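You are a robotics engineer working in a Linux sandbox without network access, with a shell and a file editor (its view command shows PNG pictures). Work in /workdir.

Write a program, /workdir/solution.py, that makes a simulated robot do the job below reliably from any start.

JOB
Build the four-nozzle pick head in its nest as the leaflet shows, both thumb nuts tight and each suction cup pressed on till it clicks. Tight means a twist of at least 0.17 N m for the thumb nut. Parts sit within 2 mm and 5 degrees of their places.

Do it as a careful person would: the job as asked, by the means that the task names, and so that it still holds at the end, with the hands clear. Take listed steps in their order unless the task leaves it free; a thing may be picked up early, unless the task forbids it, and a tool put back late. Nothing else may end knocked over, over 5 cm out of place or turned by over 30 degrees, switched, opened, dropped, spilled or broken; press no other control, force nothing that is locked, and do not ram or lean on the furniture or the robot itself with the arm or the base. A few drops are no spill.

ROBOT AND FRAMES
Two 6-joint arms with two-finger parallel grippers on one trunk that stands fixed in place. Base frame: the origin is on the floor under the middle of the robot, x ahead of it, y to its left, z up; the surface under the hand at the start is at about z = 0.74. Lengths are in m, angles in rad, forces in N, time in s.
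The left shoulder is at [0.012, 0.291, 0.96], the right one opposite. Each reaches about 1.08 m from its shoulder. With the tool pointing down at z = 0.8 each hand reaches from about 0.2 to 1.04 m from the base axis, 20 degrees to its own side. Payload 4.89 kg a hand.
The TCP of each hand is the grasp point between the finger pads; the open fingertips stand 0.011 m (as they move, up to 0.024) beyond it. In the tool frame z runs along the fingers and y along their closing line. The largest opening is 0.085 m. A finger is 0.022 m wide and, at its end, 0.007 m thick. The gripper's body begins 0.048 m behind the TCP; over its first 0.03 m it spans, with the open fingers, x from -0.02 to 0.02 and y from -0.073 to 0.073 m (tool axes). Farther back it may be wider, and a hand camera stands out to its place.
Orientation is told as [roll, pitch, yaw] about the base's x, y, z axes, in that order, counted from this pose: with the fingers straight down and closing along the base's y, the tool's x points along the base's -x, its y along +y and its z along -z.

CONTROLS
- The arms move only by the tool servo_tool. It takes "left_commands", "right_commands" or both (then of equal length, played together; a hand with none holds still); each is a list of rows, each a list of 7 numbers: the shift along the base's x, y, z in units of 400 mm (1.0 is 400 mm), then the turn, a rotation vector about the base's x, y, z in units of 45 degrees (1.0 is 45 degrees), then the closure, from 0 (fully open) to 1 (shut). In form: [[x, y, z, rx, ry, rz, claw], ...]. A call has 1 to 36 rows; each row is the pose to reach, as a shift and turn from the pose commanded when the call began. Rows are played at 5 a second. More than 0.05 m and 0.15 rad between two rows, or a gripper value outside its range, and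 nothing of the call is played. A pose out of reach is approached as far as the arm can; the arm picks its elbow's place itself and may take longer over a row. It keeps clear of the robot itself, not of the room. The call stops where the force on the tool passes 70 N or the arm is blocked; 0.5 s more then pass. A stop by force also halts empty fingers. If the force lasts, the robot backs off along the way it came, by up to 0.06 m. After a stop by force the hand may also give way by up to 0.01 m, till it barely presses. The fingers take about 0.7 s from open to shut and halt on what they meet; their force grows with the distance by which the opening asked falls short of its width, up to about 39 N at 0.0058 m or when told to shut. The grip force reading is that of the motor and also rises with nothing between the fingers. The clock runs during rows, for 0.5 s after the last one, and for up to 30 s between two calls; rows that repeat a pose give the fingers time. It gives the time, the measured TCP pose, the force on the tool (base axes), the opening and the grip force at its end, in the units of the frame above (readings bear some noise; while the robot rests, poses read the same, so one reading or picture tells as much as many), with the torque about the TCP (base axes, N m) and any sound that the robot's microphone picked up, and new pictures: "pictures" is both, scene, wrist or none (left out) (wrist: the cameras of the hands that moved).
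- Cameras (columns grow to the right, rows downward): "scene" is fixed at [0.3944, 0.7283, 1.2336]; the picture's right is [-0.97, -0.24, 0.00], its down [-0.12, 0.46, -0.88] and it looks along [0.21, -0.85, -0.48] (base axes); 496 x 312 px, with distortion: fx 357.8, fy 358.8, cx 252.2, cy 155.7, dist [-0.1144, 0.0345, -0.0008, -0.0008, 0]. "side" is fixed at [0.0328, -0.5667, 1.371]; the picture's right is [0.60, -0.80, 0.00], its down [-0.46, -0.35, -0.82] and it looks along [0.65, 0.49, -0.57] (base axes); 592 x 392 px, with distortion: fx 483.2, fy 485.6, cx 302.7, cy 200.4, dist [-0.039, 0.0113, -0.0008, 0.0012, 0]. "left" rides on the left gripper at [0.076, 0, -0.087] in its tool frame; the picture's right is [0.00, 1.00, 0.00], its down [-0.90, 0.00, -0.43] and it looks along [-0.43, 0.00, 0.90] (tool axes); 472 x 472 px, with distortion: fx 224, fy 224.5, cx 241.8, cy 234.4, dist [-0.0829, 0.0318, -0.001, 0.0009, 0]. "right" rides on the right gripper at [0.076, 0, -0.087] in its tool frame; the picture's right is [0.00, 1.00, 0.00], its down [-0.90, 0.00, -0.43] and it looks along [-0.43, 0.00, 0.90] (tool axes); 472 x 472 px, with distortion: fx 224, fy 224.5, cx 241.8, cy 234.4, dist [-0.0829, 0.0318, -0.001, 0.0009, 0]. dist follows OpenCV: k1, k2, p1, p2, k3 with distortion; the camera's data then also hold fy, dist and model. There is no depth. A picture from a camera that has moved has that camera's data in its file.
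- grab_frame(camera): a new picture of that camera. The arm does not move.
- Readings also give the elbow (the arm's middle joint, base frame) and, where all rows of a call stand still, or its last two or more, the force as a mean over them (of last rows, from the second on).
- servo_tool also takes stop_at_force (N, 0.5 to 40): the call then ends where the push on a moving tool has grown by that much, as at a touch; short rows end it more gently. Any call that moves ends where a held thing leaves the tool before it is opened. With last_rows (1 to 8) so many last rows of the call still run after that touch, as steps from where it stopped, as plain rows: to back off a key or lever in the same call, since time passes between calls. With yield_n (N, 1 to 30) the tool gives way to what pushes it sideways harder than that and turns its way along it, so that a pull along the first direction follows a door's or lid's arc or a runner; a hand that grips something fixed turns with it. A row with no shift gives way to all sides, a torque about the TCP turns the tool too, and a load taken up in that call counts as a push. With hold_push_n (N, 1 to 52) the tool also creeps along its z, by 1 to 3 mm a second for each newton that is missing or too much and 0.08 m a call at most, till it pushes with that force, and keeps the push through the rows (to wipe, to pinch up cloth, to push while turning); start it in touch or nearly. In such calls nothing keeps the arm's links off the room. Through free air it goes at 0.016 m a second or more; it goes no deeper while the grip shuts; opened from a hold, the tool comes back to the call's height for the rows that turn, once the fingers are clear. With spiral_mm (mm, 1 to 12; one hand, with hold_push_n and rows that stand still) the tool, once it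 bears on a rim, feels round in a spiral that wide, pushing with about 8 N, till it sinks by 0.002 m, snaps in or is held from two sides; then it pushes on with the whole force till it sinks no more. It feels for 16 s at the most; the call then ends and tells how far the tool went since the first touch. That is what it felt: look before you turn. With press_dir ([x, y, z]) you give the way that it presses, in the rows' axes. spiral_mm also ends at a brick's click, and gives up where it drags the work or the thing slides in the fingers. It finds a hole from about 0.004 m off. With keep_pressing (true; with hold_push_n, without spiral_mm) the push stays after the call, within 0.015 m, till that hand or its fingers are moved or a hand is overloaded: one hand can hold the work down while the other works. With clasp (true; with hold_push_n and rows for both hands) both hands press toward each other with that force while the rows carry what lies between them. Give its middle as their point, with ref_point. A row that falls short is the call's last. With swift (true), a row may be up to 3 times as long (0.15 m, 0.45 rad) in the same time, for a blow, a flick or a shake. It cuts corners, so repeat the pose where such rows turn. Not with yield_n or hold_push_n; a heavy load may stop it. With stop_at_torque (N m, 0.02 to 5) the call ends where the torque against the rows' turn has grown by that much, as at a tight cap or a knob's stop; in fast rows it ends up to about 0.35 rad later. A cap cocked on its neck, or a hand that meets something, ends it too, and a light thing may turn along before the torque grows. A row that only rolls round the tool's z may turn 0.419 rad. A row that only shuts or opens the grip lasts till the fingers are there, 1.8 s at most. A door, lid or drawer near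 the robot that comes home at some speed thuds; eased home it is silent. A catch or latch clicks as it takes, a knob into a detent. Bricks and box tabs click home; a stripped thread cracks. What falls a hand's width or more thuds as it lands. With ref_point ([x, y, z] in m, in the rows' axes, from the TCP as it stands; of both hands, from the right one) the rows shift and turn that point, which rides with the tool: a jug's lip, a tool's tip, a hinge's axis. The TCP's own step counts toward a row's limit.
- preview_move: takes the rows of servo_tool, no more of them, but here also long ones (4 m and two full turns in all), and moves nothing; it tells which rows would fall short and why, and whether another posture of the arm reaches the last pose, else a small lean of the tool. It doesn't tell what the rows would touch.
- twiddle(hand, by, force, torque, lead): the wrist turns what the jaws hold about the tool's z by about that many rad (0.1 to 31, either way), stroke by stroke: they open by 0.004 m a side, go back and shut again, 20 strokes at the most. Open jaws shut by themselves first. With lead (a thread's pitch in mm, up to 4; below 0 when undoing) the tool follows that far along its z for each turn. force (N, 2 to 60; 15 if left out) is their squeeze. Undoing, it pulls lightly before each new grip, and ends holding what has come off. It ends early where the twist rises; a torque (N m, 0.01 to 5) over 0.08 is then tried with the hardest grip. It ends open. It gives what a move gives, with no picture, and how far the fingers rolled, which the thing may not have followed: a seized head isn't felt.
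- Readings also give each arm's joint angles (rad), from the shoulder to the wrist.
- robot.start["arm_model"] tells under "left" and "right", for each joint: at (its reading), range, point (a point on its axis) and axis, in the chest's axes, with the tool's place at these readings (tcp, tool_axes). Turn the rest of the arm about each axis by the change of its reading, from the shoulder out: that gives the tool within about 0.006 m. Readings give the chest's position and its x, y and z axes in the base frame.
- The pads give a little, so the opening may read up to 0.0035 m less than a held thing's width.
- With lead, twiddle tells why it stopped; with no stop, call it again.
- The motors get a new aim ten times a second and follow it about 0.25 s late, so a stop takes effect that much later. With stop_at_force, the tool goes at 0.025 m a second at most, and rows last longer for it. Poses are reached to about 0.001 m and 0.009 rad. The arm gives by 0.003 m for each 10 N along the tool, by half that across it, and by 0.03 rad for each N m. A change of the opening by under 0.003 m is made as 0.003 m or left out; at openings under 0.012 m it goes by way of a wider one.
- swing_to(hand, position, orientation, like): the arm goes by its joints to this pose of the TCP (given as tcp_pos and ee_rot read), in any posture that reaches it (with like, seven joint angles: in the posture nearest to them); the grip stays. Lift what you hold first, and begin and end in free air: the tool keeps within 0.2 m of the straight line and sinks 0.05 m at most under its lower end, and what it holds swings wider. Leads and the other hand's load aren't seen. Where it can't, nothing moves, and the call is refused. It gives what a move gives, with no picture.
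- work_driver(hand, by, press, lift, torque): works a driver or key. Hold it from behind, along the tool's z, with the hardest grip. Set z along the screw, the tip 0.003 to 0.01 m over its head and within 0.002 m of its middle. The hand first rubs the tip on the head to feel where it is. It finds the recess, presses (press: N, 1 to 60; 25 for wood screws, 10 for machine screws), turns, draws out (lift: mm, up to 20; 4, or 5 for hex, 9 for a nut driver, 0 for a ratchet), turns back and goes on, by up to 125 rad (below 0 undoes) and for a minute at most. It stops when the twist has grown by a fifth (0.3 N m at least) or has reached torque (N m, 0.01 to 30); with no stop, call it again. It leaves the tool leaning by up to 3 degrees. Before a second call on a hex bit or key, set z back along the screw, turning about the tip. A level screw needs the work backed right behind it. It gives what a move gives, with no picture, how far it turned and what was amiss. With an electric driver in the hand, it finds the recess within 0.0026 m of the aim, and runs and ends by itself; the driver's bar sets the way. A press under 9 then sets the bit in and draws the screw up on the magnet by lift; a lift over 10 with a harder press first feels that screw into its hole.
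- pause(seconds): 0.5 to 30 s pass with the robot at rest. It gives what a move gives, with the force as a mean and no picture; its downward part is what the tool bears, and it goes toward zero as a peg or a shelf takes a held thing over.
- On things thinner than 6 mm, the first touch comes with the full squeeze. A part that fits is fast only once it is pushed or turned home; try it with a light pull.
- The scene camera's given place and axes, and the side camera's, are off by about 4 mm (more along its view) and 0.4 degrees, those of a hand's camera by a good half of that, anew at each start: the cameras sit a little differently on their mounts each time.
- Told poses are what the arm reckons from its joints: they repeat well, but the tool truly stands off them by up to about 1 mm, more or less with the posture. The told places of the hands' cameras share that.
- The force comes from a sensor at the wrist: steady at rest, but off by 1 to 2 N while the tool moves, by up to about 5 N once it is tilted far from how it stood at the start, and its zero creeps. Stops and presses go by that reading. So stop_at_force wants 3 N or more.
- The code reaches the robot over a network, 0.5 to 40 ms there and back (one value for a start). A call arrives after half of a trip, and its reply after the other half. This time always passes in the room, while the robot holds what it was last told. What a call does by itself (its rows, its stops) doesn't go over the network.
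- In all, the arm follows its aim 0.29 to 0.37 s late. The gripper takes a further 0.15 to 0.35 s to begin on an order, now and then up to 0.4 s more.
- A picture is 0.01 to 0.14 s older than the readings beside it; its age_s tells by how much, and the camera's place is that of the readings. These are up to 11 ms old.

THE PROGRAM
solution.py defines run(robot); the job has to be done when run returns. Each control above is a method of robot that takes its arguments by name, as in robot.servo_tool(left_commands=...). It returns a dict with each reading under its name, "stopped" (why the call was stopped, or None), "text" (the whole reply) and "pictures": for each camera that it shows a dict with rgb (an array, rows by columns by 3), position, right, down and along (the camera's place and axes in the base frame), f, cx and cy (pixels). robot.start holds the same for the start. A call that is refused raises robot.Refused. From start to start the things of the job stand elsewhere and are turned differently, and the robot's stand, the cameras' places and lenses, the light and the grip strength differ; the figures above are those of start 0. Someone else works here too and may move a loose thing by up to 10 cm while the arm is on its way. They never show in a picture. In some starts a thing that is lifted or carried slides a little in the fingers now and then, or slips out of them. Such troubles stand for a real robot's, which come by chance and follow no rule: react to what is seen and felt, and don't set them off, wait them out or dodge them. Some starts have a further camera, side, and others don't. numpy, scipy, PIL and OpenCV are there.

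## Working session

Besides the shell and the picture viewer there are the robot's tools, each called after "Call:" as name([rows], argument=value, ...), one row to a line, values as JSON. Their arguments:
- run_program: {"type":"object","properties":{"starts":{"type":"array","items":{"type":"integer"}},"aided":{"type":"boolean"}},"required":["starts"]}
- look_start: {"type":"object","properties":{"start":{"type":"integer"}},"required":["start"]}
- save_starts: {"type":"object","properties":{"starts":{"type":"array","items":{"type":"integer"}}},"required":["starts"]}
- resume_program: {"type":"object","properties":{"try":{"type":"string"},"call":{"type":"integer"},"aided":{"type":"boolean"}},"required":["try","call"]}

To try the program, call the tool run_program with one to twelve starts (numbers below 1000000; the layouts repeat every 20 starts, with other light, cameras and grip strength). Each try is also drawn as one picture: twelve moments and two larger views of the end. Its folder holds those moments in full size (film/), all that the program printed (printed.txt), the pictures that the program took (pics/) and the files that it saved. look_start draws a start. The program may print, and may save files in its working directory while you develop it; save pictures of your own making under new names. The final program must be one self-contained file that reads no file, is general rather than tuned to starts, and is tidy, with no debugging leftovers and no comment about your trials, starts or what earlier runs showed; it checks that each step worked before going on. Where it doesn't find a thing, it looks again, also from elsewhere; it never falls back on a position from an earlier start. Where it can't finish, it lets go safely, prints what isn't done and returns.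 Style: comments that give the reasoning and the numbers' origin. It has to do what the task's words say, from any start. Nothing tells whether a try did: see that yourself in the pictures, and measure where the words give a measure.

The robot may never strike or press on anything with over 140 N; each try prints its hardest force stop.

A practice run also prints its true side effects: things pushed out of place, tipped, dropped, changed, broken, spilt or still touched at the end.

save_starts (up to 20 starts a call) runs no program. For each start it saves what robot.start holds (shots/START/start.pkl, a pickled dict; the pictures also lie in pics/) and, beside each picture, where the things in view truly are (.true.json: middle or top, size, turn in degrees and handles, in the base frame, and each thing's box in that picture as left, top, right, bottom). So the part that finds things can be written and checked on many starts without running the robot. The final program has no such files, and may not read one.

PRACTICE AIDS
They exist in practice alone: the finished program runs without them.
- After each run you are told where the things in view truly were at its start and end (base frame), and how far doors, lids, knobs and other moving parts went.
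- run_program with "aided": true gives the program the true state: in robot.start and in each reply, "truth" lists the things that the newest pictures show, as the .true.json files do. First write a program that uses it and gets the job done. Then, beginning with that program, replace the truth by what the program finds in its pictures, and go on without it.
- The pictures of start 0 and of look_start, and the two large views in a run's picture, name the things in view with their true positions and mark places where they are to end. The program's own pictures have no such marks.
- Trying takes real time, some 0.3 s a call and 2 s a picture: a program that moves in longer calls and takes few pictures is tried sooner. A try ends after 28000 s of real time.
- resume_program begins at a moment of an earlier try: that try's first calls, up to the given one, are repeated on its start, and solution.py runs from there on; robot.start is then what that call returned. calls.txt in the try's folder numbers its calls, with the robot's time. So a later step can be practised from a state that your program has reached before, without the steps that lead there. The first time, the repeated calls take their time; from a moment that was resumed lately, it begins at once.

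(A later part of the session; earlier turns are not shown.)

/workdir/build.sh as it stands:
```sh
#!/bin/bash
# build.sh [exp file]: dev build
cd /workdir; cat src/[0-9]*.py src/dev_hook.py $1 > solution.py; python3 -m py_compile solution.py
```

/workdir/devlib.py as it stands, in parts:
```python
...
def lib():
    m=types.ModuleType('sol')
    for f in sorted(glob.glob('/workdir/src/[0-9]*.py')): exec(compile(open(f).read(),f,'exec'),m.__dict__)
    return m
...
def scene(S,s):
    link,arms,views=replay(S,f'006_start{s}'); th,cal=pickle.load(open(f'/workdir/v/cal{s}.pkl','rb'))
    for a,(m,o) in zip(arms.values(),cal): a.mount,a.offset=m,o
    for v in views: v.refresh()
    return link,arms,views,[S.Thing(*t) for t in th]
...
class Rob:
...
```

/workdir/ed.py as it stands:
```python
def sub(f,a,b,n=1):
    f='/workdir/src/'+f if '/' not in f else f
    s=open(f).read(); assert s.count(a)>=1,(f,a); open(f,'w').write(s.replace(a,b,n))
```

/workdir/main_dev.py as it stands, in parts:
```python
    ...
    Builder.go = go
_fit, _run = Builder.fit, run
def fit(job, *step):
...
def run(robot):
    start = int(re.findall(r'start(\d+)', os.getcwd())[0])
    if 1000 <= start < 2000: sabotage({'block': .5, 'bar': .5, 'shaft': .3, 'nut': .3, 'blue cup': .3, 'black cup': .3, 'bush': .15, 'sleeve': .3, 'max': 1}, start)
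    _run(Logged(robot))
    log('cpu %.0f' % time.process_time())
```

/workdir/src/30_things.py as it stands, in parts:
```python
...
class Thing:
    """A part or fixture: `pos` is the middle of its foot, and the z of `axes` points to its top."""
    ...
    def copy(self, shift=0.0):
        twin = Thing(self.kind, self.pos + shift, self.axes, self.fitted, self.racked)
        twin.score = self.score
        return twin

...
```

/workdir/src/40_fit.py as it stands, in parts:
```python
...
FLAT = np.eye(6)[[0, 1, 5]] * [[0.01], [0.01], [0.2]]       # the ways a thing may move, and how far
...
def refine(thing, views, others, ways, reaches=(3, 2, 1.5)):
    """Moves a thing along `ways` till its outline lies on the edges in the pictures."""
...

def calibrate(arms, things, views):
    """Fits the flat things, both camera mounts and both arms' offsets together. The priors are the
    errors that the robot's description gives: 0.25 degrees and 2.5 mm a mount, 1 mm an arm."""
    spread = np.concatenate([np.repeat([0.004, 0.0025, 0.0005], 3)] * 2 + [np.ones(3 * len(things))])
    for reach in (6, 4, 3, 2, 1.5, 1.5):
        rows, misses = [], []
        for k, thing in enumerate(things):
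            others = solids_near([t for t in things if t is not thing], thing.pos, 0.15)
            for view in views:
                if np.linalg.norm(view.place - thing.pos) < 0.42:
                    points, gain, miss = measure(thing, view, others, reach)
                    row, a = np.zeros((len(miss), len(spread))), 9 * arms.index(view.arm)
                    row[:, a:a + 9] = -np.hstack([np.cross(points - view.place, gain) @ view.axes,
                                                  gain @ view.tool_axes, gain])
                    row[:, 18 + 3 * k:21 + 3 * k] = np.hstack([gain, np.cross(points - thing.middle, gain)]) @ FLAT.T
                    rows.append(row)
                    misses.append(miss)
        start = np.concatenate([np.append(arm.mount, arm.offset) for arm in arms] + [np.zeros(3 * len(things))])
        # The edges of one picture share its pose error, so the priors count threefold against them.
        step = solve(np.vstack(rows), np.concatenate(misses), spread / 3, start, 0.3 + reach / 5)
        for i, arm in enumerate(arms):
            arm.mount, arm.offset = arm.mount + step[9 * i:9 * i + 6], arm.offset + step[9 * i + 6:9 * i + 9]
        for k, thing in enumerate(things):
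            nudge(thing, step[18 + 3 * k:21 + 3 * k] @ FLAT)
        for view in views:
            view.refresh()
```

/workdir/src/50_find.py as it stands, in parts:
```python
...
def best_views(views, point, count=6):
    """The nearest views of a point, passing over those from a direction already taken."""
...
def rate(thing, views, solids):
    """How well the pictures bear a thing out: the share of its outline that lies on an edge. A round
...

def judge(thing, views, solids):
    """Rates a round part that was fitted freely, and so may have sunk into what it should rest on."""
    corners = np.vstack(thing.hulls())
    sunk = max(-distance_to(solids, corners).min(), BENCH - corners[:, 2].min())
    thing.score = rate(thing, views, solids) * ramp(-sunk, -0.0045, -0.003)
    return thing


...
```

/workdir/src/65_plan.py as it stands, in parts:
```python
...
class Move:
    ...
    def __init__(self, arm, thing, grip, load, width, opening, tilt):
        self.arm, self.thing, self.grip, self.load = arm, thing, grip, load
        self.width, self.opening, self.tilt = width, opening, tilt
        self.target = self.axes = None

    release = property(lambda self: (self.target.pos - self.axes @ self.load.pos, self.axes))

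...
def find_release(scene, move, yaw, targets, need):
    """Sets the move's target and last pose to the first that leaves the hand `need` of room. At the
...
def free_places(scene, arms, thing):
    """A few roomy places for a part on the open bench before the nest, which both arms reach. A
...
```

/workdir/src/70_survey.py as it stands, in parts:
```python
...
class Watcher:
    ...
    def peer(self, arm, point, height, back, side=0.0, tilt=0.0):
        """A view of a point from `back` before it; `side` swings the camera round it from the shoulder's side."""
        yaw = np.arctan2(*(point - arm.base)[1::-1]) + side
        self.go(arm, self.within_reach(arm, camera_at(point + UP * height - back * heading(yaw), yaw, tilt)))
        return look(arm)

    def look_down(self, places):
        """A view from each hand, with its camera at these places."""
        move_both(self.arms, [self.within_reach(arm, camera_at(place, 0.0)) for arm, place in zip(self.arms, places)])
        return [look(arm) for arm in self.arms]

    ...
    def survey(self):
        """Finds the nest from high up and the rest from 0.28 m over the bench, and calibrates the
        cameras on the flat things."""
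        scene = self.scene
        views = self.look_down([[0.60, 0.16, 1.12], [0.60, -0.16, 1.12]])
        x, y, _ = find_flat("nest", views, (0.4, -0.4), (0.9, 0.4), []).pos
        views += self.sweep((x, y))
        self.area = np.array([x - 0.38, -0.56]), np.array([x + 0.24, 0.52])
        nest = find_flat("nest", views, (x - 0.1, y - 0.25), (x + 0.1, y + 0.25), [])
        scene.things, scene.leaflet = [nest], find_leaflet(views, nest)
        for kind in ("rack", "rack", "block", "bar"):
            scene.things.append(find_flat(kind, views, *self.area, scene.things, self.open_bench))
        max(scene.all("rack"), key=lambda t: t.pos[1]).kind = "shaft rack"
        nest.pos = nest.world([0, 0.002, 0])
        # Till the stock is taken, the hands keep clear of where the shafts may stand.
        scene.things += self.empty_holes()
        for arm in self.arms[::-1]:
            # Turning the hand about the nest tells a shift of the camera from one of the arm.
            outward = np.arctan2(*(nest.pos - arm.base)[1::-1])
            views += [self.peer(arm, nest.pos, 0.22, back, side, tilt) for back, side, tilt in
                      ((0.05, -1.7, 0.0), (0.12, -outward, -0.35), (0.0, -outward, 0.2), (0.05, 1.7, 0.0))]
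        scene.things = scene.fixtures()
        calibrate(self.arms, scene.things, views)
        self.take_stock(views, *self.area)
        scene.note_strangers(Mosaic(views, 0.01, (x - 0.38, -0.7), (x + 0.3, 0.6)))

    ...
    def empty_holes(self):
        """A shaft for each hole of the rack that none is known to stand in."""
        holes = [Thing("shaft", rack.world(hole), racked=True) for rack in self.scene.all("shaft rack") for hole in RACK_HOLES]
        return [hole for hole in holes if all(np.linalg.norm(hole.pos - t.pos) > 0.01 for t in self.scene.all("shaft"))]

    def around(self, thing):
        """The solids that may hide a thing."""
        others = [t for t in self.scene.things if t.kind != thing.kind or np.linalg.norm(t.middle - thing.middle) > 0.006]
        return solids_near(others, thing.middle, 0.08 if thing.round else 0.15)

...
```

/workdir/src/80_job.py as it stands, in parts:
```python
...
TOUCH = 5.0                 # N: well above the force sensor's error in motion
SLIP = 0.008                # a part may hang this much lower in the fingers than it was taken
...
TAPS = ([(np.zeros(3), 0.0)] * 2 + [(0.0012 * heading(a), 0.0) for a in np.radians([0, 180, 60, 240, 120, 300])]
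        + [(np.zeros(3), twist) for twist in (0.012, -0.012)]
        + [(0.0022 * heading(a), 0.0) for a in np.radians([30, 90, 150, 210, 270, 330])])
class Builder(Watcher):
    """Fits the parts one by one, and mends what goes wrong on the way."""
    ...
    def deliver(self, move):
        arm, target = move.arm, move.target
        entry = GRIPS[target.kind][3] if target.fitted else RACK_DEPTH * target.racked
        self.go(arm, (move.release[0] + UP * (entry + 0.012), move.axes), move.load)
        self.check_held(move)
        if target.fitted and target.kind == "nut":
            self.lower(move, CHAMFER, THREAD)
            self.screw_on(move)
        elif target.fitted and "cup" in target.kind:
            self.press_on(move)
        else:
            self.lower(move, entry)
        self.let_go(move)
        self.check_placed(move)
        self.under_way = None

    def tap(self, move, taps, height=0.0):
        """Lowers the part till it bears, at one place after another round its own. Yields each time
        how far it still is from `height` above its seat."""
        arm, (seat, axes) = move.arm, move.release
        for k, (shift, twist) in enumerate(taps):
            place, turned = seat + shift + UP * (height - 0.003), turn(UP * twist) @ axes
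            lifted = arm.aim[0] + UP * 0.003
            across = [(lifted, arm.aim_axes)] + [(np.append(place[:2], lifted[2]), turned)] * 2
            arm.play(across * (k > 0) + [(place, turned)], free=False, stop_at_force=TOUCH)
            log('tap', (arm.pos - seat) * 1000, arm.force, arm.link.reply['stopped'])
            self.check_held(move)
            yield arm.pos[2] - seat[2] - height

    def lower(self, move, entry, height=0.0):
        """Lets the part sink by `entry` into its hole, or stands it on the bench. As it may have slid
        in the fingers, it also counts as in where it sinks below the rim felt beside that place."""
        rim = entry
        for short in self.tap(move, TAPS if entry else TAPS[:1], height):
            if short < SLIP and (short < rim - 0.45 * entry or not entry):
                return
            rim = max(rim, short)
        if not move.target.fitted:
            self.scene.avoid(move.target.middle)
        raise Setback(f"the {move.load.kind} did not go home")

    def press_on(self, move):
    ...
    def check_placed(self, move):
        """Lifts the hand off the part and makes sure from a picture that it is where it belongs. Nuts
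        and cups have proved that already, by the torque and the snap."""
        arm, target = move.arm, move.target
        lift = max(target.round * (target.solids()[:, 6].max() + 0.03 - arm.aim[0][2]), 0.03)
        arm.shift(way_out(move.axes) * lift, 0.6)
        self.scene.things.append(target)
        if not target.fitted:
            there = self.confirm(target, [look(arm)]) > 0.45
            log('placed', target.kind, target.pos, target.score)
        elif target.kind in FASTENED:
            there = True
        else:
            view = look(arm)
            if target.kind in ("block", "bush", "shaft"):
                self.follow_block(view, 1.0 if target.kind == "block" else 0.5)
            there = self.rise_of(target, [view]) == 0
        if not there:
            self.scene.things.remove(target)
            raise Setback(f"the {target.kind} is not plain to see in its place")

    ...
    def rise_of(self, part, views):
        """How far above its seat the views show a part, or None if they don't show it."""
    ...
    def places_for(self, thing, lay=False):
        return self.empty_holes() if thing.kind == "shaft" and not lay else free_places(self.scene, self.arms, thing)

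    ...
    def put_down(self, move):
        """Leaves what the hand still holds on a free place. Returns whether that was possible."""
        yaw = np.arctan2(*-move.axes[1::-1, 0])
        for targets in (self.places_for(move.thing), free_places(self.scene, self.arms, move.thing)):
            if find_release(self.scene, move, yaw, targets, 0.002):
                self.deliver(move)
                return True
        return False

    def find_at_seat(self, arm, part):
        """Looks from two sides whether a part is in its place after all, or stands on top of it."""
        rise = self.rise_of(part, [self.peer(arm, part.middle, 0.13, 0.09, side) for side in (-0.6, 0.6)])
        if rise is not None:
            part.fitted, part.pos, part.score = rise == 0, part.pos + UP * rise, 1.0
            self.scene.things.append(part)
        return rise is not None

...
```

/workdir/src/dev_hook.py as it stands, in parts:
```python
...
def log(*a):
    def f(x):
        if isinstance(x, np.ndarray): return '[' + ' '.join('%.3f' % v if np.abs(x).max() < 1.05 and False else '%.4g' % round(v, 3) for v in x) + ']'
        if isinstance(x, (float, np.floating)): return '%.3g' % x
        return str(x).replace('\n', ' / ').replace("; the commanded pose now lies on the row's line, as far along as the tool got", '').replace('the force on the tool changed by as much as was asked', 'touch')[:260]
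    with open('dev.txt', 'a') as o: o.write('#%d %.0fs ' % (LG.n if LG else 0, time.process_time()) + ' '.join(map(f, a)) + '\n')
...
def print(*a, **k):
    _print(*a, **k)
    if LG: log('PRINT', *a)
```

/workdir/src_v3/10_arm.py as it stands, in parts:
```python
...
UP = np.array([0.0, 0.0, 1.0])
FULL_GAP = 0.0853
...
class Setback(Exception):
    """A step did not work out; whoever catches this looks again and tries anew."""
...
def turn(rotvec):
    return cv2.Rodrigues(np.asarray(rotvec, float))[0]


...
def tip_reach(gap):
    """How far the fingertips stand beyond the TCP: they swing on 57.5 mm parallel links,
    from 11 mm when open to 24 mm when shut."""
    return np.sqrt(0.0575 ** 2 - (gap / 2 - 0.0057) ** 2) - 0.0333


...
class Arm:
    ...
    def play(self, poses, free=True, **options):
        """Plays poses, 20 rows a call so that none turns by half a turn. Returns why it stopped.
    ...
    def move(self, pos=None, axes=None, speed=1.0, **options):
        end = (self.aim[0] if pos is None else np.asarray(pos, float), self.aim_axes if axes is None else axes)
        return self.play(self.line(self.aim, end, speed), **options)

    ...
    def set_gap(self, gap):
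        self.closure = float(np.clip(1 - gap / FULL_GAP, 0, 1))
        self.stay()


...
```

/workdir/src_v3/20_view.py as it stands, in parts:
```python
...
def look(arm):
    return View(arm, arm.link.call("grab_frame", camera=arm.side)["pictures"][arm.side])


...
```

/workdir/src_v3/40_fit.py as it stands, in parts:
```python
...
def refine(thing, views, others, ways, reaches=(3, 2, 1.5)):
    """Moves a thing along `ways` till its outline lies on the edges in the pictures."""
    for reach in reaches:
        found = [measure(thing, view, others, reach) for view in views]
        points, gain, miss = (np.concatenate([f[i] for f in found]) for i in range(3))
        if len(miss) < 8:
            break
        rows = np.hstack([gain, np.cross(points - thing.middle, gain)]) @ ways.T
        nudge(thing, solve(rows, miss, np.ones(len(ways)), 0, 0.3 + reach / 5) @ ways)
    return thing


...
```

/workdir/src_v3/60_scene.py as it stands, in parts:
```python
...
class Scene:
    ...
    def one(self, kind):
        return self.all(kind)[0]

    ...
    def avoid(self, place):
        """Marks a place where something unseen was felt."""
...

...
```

View /workdir/v/a.png

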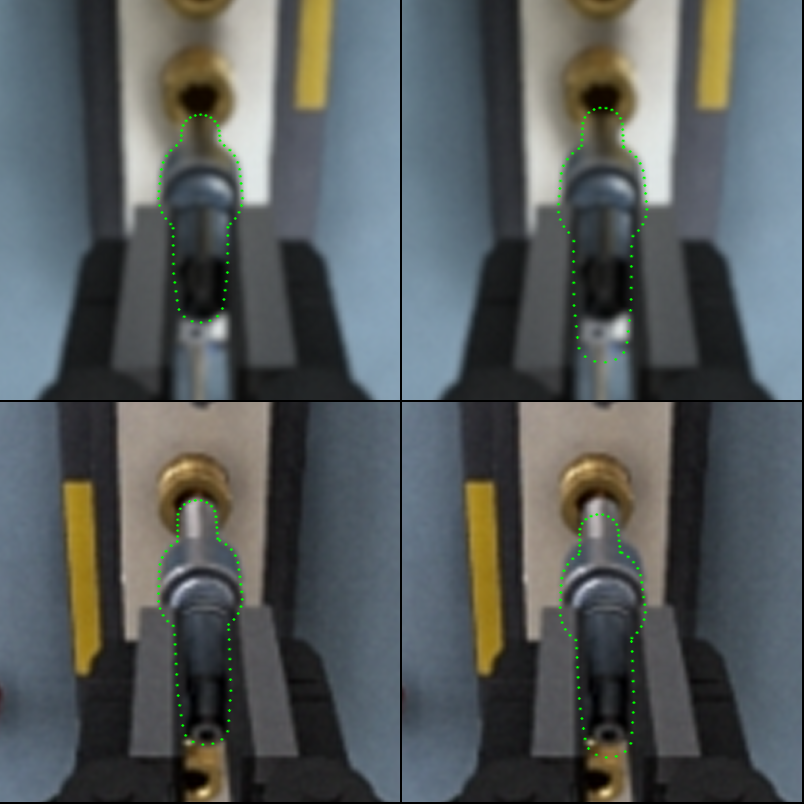

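```bash
cd /workdir && python3 - <<'E'
from ed import sub
sub('40_fit.py','def calibrate(arms, things, views):','def calibrate(arms, things, views, reaches):')
sub('40_fit.py','    for reach in (6, 4, 3, 2, 1.5, 1.5):\n        rows','    for reach in reaches:\n        rows')
sub('50_find.py','''def judge(thing, views, solids):''','''def slide_along(thing, views, solids):
    """Few edges tell a flat thing's place lengthwise, so a fit can come to rest short of it."""
    trials = [refine(thing.copy(by * thing.axes[:, 0]), views, solids, FLAT) for by in np.arange(-0.02, 0.021, 0.004)]
    best = max(trials, key=lambda trial: rate(trial, views, solids))
    thing.pos, thing.axes = best.pos, best.axes


def judge(thing, views, solids):''')
sub('70_survey.py','''        calibrate(self.arms, scene.things, views)
''','''        calibrate(self.arms, scene.things, views, (6, 4, 3, 2))
        for thing in scene.things:
            slide_along(thing, best_views(views, thing.middle, 8), self.around(thing))
        calibrate(self.arms, scene.things, views, (3, 2, 1.5, 1.5))
''')
sub('70_survey.py','''    def look_down(self, places):''','''    def face_head(self, arm, point, side=0.0):
        """A slanting view across the pick head, from where its parts don't hide each other."""
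        across = self.scene.one("nest").yaw + np.pi / 2 - np.arctan2(*(point - arm.base)[1::-1])
        return self.peer(arm, point, 0.12, 0.115, across + side, -0.25)

    def look_down(self, places):''')
sub('80_job.py','''        arm, (seat, axes) = move.arm, move.release
        for k, (shift, twist) in enumerate(taps):
            place, turned = seat + shift + UP * (height - 0.003), turn(UP * twist) @ axes
            lifted = arm.aim[0] + UP * 0.003
            across = [(lifted, arm.aim_axes)] + [(np.append(place[:2], lifted[2]), turned)] * 2
            arm.play(across * (k > 0) + [(place, turned)], free=False, stop_at_force=TOUCH)
''','''        arm, (seat, axes) = move.arm, move.release
        for k, (shift, twist) in enumerate(taps):
            place, turned = seat + shift + UP * (height - 0.005), turn(UP * twist) @ axes
            lifted = arm.aim[0] + UP * 0.003
            across = [(lifted, arm.aim_axes)] + [(np.append(place[:2], lifted[2]), turned)] * 2
            arm.play(across * (k > 0) + [(place, turned)], free=False, stop_at_force=TOUCH)
''')
sub('80_job.py','''        """Lets the part sink by `entry` into its hole, or stands it on the bench. As it may have slid
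        in the fingers, it also counts as in where it sinks below the rim felt beside that place."""
        rim = entry
        for short in self.tap(move, TAPS if entry else TAPS[:1], height):
            if short < SLIP and (short < rim - 0.45 * entry or not entry):
                return
            rim = max(rim, short)
        if not move.target.fitted:
            self.scene.avoid(move.target.middle)
        raise Setback(f"the {move.load.kind} did not go home")
''','''        """Lets the part sink by `entry` into its hole. As it may have slid in the fingers, it also
        counts as in where it sinks below the rim felt beside that place."""
        rim = entry
        for short in self.tap(move, TAPS, height):
            if short < min(SLIP, rim - 0.45 * entry):
                return
            rim = max(rim, short)
        raise Setback(f"the {move.load.kind} did not go home")

    def stand(self, move):
        """Stands the part on the bench. Anything that it could meet there is 14 mm high or more."""
        if next(self.tap(move, TAPS[:1])) > 0.012:
            self.scene.avoid(move.target.middle)
            raise Setback(f"the {move.load.kind} met something on the bench")

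    def insert_shaft(self, move, entry):
        """A shaft is held 53 mm from its foot, which then misses the hole if it slid even a little."""
        for taps in (TAPS[:1], TAPS[1:4], TAPS[1:8]):
            for short in self.tap(move, taps):
                if short < 0.004:
                    return
            move.arm.shift(UP * max(entry + 0.012 - short, 0.005), free=False)
            self.straighten(move, short - entry)
            move.arm.move(move.release[0] + UP * (entry + 0.012), move.axes)
        raise Setback("the shaft did not go home")

    def straighten(self, move, felt):
        """Finds from a picture how far the held part has slid down and swung about the closing line,
        and mends the move to suit. One view confounds the two, so the slide that was felt counts too."""
        view, load = look(move.arm), move.load
        pivot, trials = UP * (tip_reach(move.width) - 0.008), []
        for lean, slide in itertools.product(np.radians(np.arange(-12, 12.1, 1)), np.arange(-0.004, 0.0101, 0.001)):
            swing = turn([0.0, lean, 0.0])
            held = Thing(load.kind, pivot + swing @ (load.pos + load.axis * -slide - pivot), swing @ load.axes)
            seen = Thing(load.kind, view.tool_pos + view.tool_axes @ held.pos, view.tool_axes @ held.axes)
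            trials.append((rate(seen, [view], ()) - 30 * min(abs(slide - felt), 0.004) - 0.2 * abs(lean), lean, held))
        _, lean, move.load = max(trials, key=lambda trial: trial[0])
        log('straighten', _, np.degrees(lean), (move.load.pos - load.pos) * 1000, felt * 1000)
        move.axes, move.tilt = move.axes @ turn([0.0, -lean, 0.0]), move.tilt - lean
''')
sub('80_job.py','''        else:
            self.lower(move, entry)
''','''        elif not entry:
            self.stand(move)
        elif target.kind == "shaft":
            self.insert_shaft(move, entry)
        else:
            self.lower(move, entry)
''')
sub('80_job.py','''            there = self.rise_of(target, [view]) == 0
''','''            there = self.rise_of(target, [self.face_head(arm, target.middle) if target.kind == "shaft" else view]) == 0
''')
sub('80_job.py','[self.peer(arm, part.middle, 0.13, 0.09, side) for side in (-0.6, 0.6)]','[self.face_head(arm, part.middle, side) for side in (-0.45, 0.45)]')
sub('80_job.py','''        """Looks from two sides whether a part is in its place after all, or stands on top of it."""
''','''        """Looks from two sides whether a part is in its place after all, or stands on top of it."""
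        arm.shift(UP * 0.04)
        arm.set_gap(FULL_GAP)
''')
sub('80_job.py','''        """Leaves what the hand still holds on a free place. Returns whether that was possible."""
        yaw = np.arctan2(*-move.axes[1::-1, 0])
        for targets in (self.places_for(move.thing), free_places(self.scene, self.arms, move.thing)):
            if find_release(self.scene, move, yaw, targets, 0.002):
                self.deliver(move)
                return True
        return False
''','''        """Leaves what the hand still holds on a free place; a shaft goes back to its rack, unless it
        has just failed to. Returns whether there was such a place."""
        yaw, holes = np.arctan2(*-move.axes[1::-1, 0]), self.empty_holes() * (move.load.kind == "shaft" and move.target.fitted)
        move.put_downs += 1
        if move.put_downs > 3 or not find_release(self.scene, move, yaw, holes + free_places(self.scene, self.arms, move.thing), 0.002):
            return False
        self.deliver(move)
        return True
''')
sub('65_plan.py','''        self.target = self.axes = None
''','''        self.target = self.axes = None
        self.put_downs = 0
''')
E
grep -n "def find_release" -A24 src/65_plan.py | head -5
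cat > t15.py <<'E'
# replays a run's log through the present code as far as the survey; reports memory and what it finds
from devlib import *
import sys,time,resource
S=lib(); S.log=lambda *a:None
for run in sys.argv[1:]:
    t=time.process_time(); job=S.Builder(Rob(run)); job.survey(); n=job.scene.one('nest')
    print(run,'%.0fs %dMB'%(time.process_time()-t,resource.getrusage(0).ru_maxrss/1024),(n.pos[:2]*1000).round(1),len(job.scene.things),' '.join('%s%s%.2f'%(t.kind[:3],'~'*int(not t.upright),t.score) for t in job.scene.things if t.score<.7 or not t.round))
E
export OMP_NUM_THREADS=1 OPENBLAS_NUM_THREADS=1; (python3 t15.py 015_start57 016_start1107 014_start1017 014_start27 014_start35 014_start36 015_start47 016_start1110 > v/o1.txt 2>&1 & python3 t15.py 016_start10{3,4,5,6,8} 016_start114 016_start1113 016_start1116 > v/o2.txt 2>&1; wait); cat v/o1.txt v/o2.txt
```

```text
90:def find_release(scene, move, yaw, targets, need):
91-    """Sets the move's target and last pose to the first that leaves the hand `need` of room. At the
92-    pick head the fingers close across the block if they can, as its parts stand close together."""
93-    load = move.load
94-    for target in targets:
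015_start57 14s 262MB [704.8  40.3] 21 nes0.48 sha0.84 rac0.95 blo0.86 bar0.90 sha0.65 sha0.62 sha0.62
016_start1107 14s 262MB [604.8  40.1] 21 nes0.53 rac0.98 sha0.90 blo0.93 bar0.86 sha0.66 sha0.65 sha0.65 sha0.65
014_start1017 14s 263MB [705.   40.1] 21 nes0.49 rac0.94 sha0.89 blo0.94 bar0.95 sha0.70 sha0.70 sha0.67 sha0.64
014_start27 12s 263MB [605.2  39.6] 21 nes0.55 rac0.99 sha0.91 blo0.94 bar0.90 sha0.69 sha0.68
014_start35 17s 263MB [605.   39.5] 21 nes0.50 sha0.93 rac0.94 blo0.87 bar0.86 sha0.68
014_start36 13s 263MB [ 754.8 -110.3] 21 nes0.56 sha0.91 rac0.98 blo0.93 bar0.94 sha0.70
015_start47 13s 264MB [604.6  40.2] 21 nes0.53 rac0.98 sha0.90 blo0.91 bar0.83 sha0.69 sha0.67 sha0.63
016_start1110 11s 264MB [604.9 -60.2] 21 nes0.51 sha0.93 rac0.94 blo0.94 bar0.96 sha0.70
016_start103 12s 260MB [605. -10.] 21 nes0.62 rac0.97 sha0.93 blo0.94 bar0.88 sha0.66 sha0.65 sha0.67
016_start104 15s 263MB [604.8  -9.9] 21 nes0.53 rac0.92 sha0.89 blo0.79 bar0.93 blu~0.68
016_start105 19s 263MB [704.7 -60.3] 21 nes0.60 sha0.89 rac0.90 blo0.91 bar0.96 sha0.69 sha0.60 sha0.64
016_start106 25s 263MB [604.6 -60.1] 21 nes0.66 sha0.87 rac0.98 blo0.95 bar0.94 sha0.69 sha0.69 nut0.60
016_start108 31s 263MB [654.7  40.4] 21 nes0.65 rac0.97 sha0.92 blo0.94 bar0.87 nut0.54
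016_start114 12s 263MB [655.3 -10. ] 21 nes0.57 rac0.97 sha0.88 blo0.92 bar0.92 sha0.70 sha0.68 sha0.65 bus~0.67
016_start1113 13s 263MB [655.1 -10. ] 21 nes0.60 rac0.99 sha0.89 blo0.93 bar0.93 sha0.69 sha0.66 sha0.67 sha0.67
016_start1116 12s 264MB [ 755.1 -110.1] 21 nes0.57 rac0.97 sha0.88 blo0.90 bar0.92 sha0.68 sha0.68 sha0.66 sha0.65 nut~0.66
```

```bash
cd /workdir && python3 - <<'E'
from ed import sub
sub('./main_dev.py','''_fit, _run''','''def slides(chances, seed):
    rng = np.random.default_rng(seed); count = {}; real = Builder.pick
    def pick(job, move):
        kind = move.load.kind
        if rng.random() < chances.get(kind, 0) and count.get(kind, 0) < chances.get('max', 2):
            count[kind] = count.get(kind, 0) + 1
            pos, axes = move.grip; th = np.radians(rng.uniform(2, 6)) * rng.choice([-1, 1]); s = rng.uniform(.001, .006) * (0.3 if kind == 'bar' else 1)
            P = UP * (tip_reach(move.width) - .005); new = axes @ turn([0, th, 0.])
            move.grip = (pos + axes @ P - new @ P + UP * s, new)
            log('SLIDE', kind, np.degrees(th), s * 1000)
        return real(job, move)
    Builder.pick = pick
_fit, _run''')
sub('./main_dev.py','''    _run(Logged''','''    if 2000 <= start < 3000: slides({'block': .8, 'bar': .8, 'shaft': .6, 'nut': .6, 'blue cup': .6, 'black cup': .6, 'bush': .4, 'sleeve': .6, 'max': 2}, start)
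    _run(Logged''')
E
./build.sh main_dev.py
```

```text
(no output)
```

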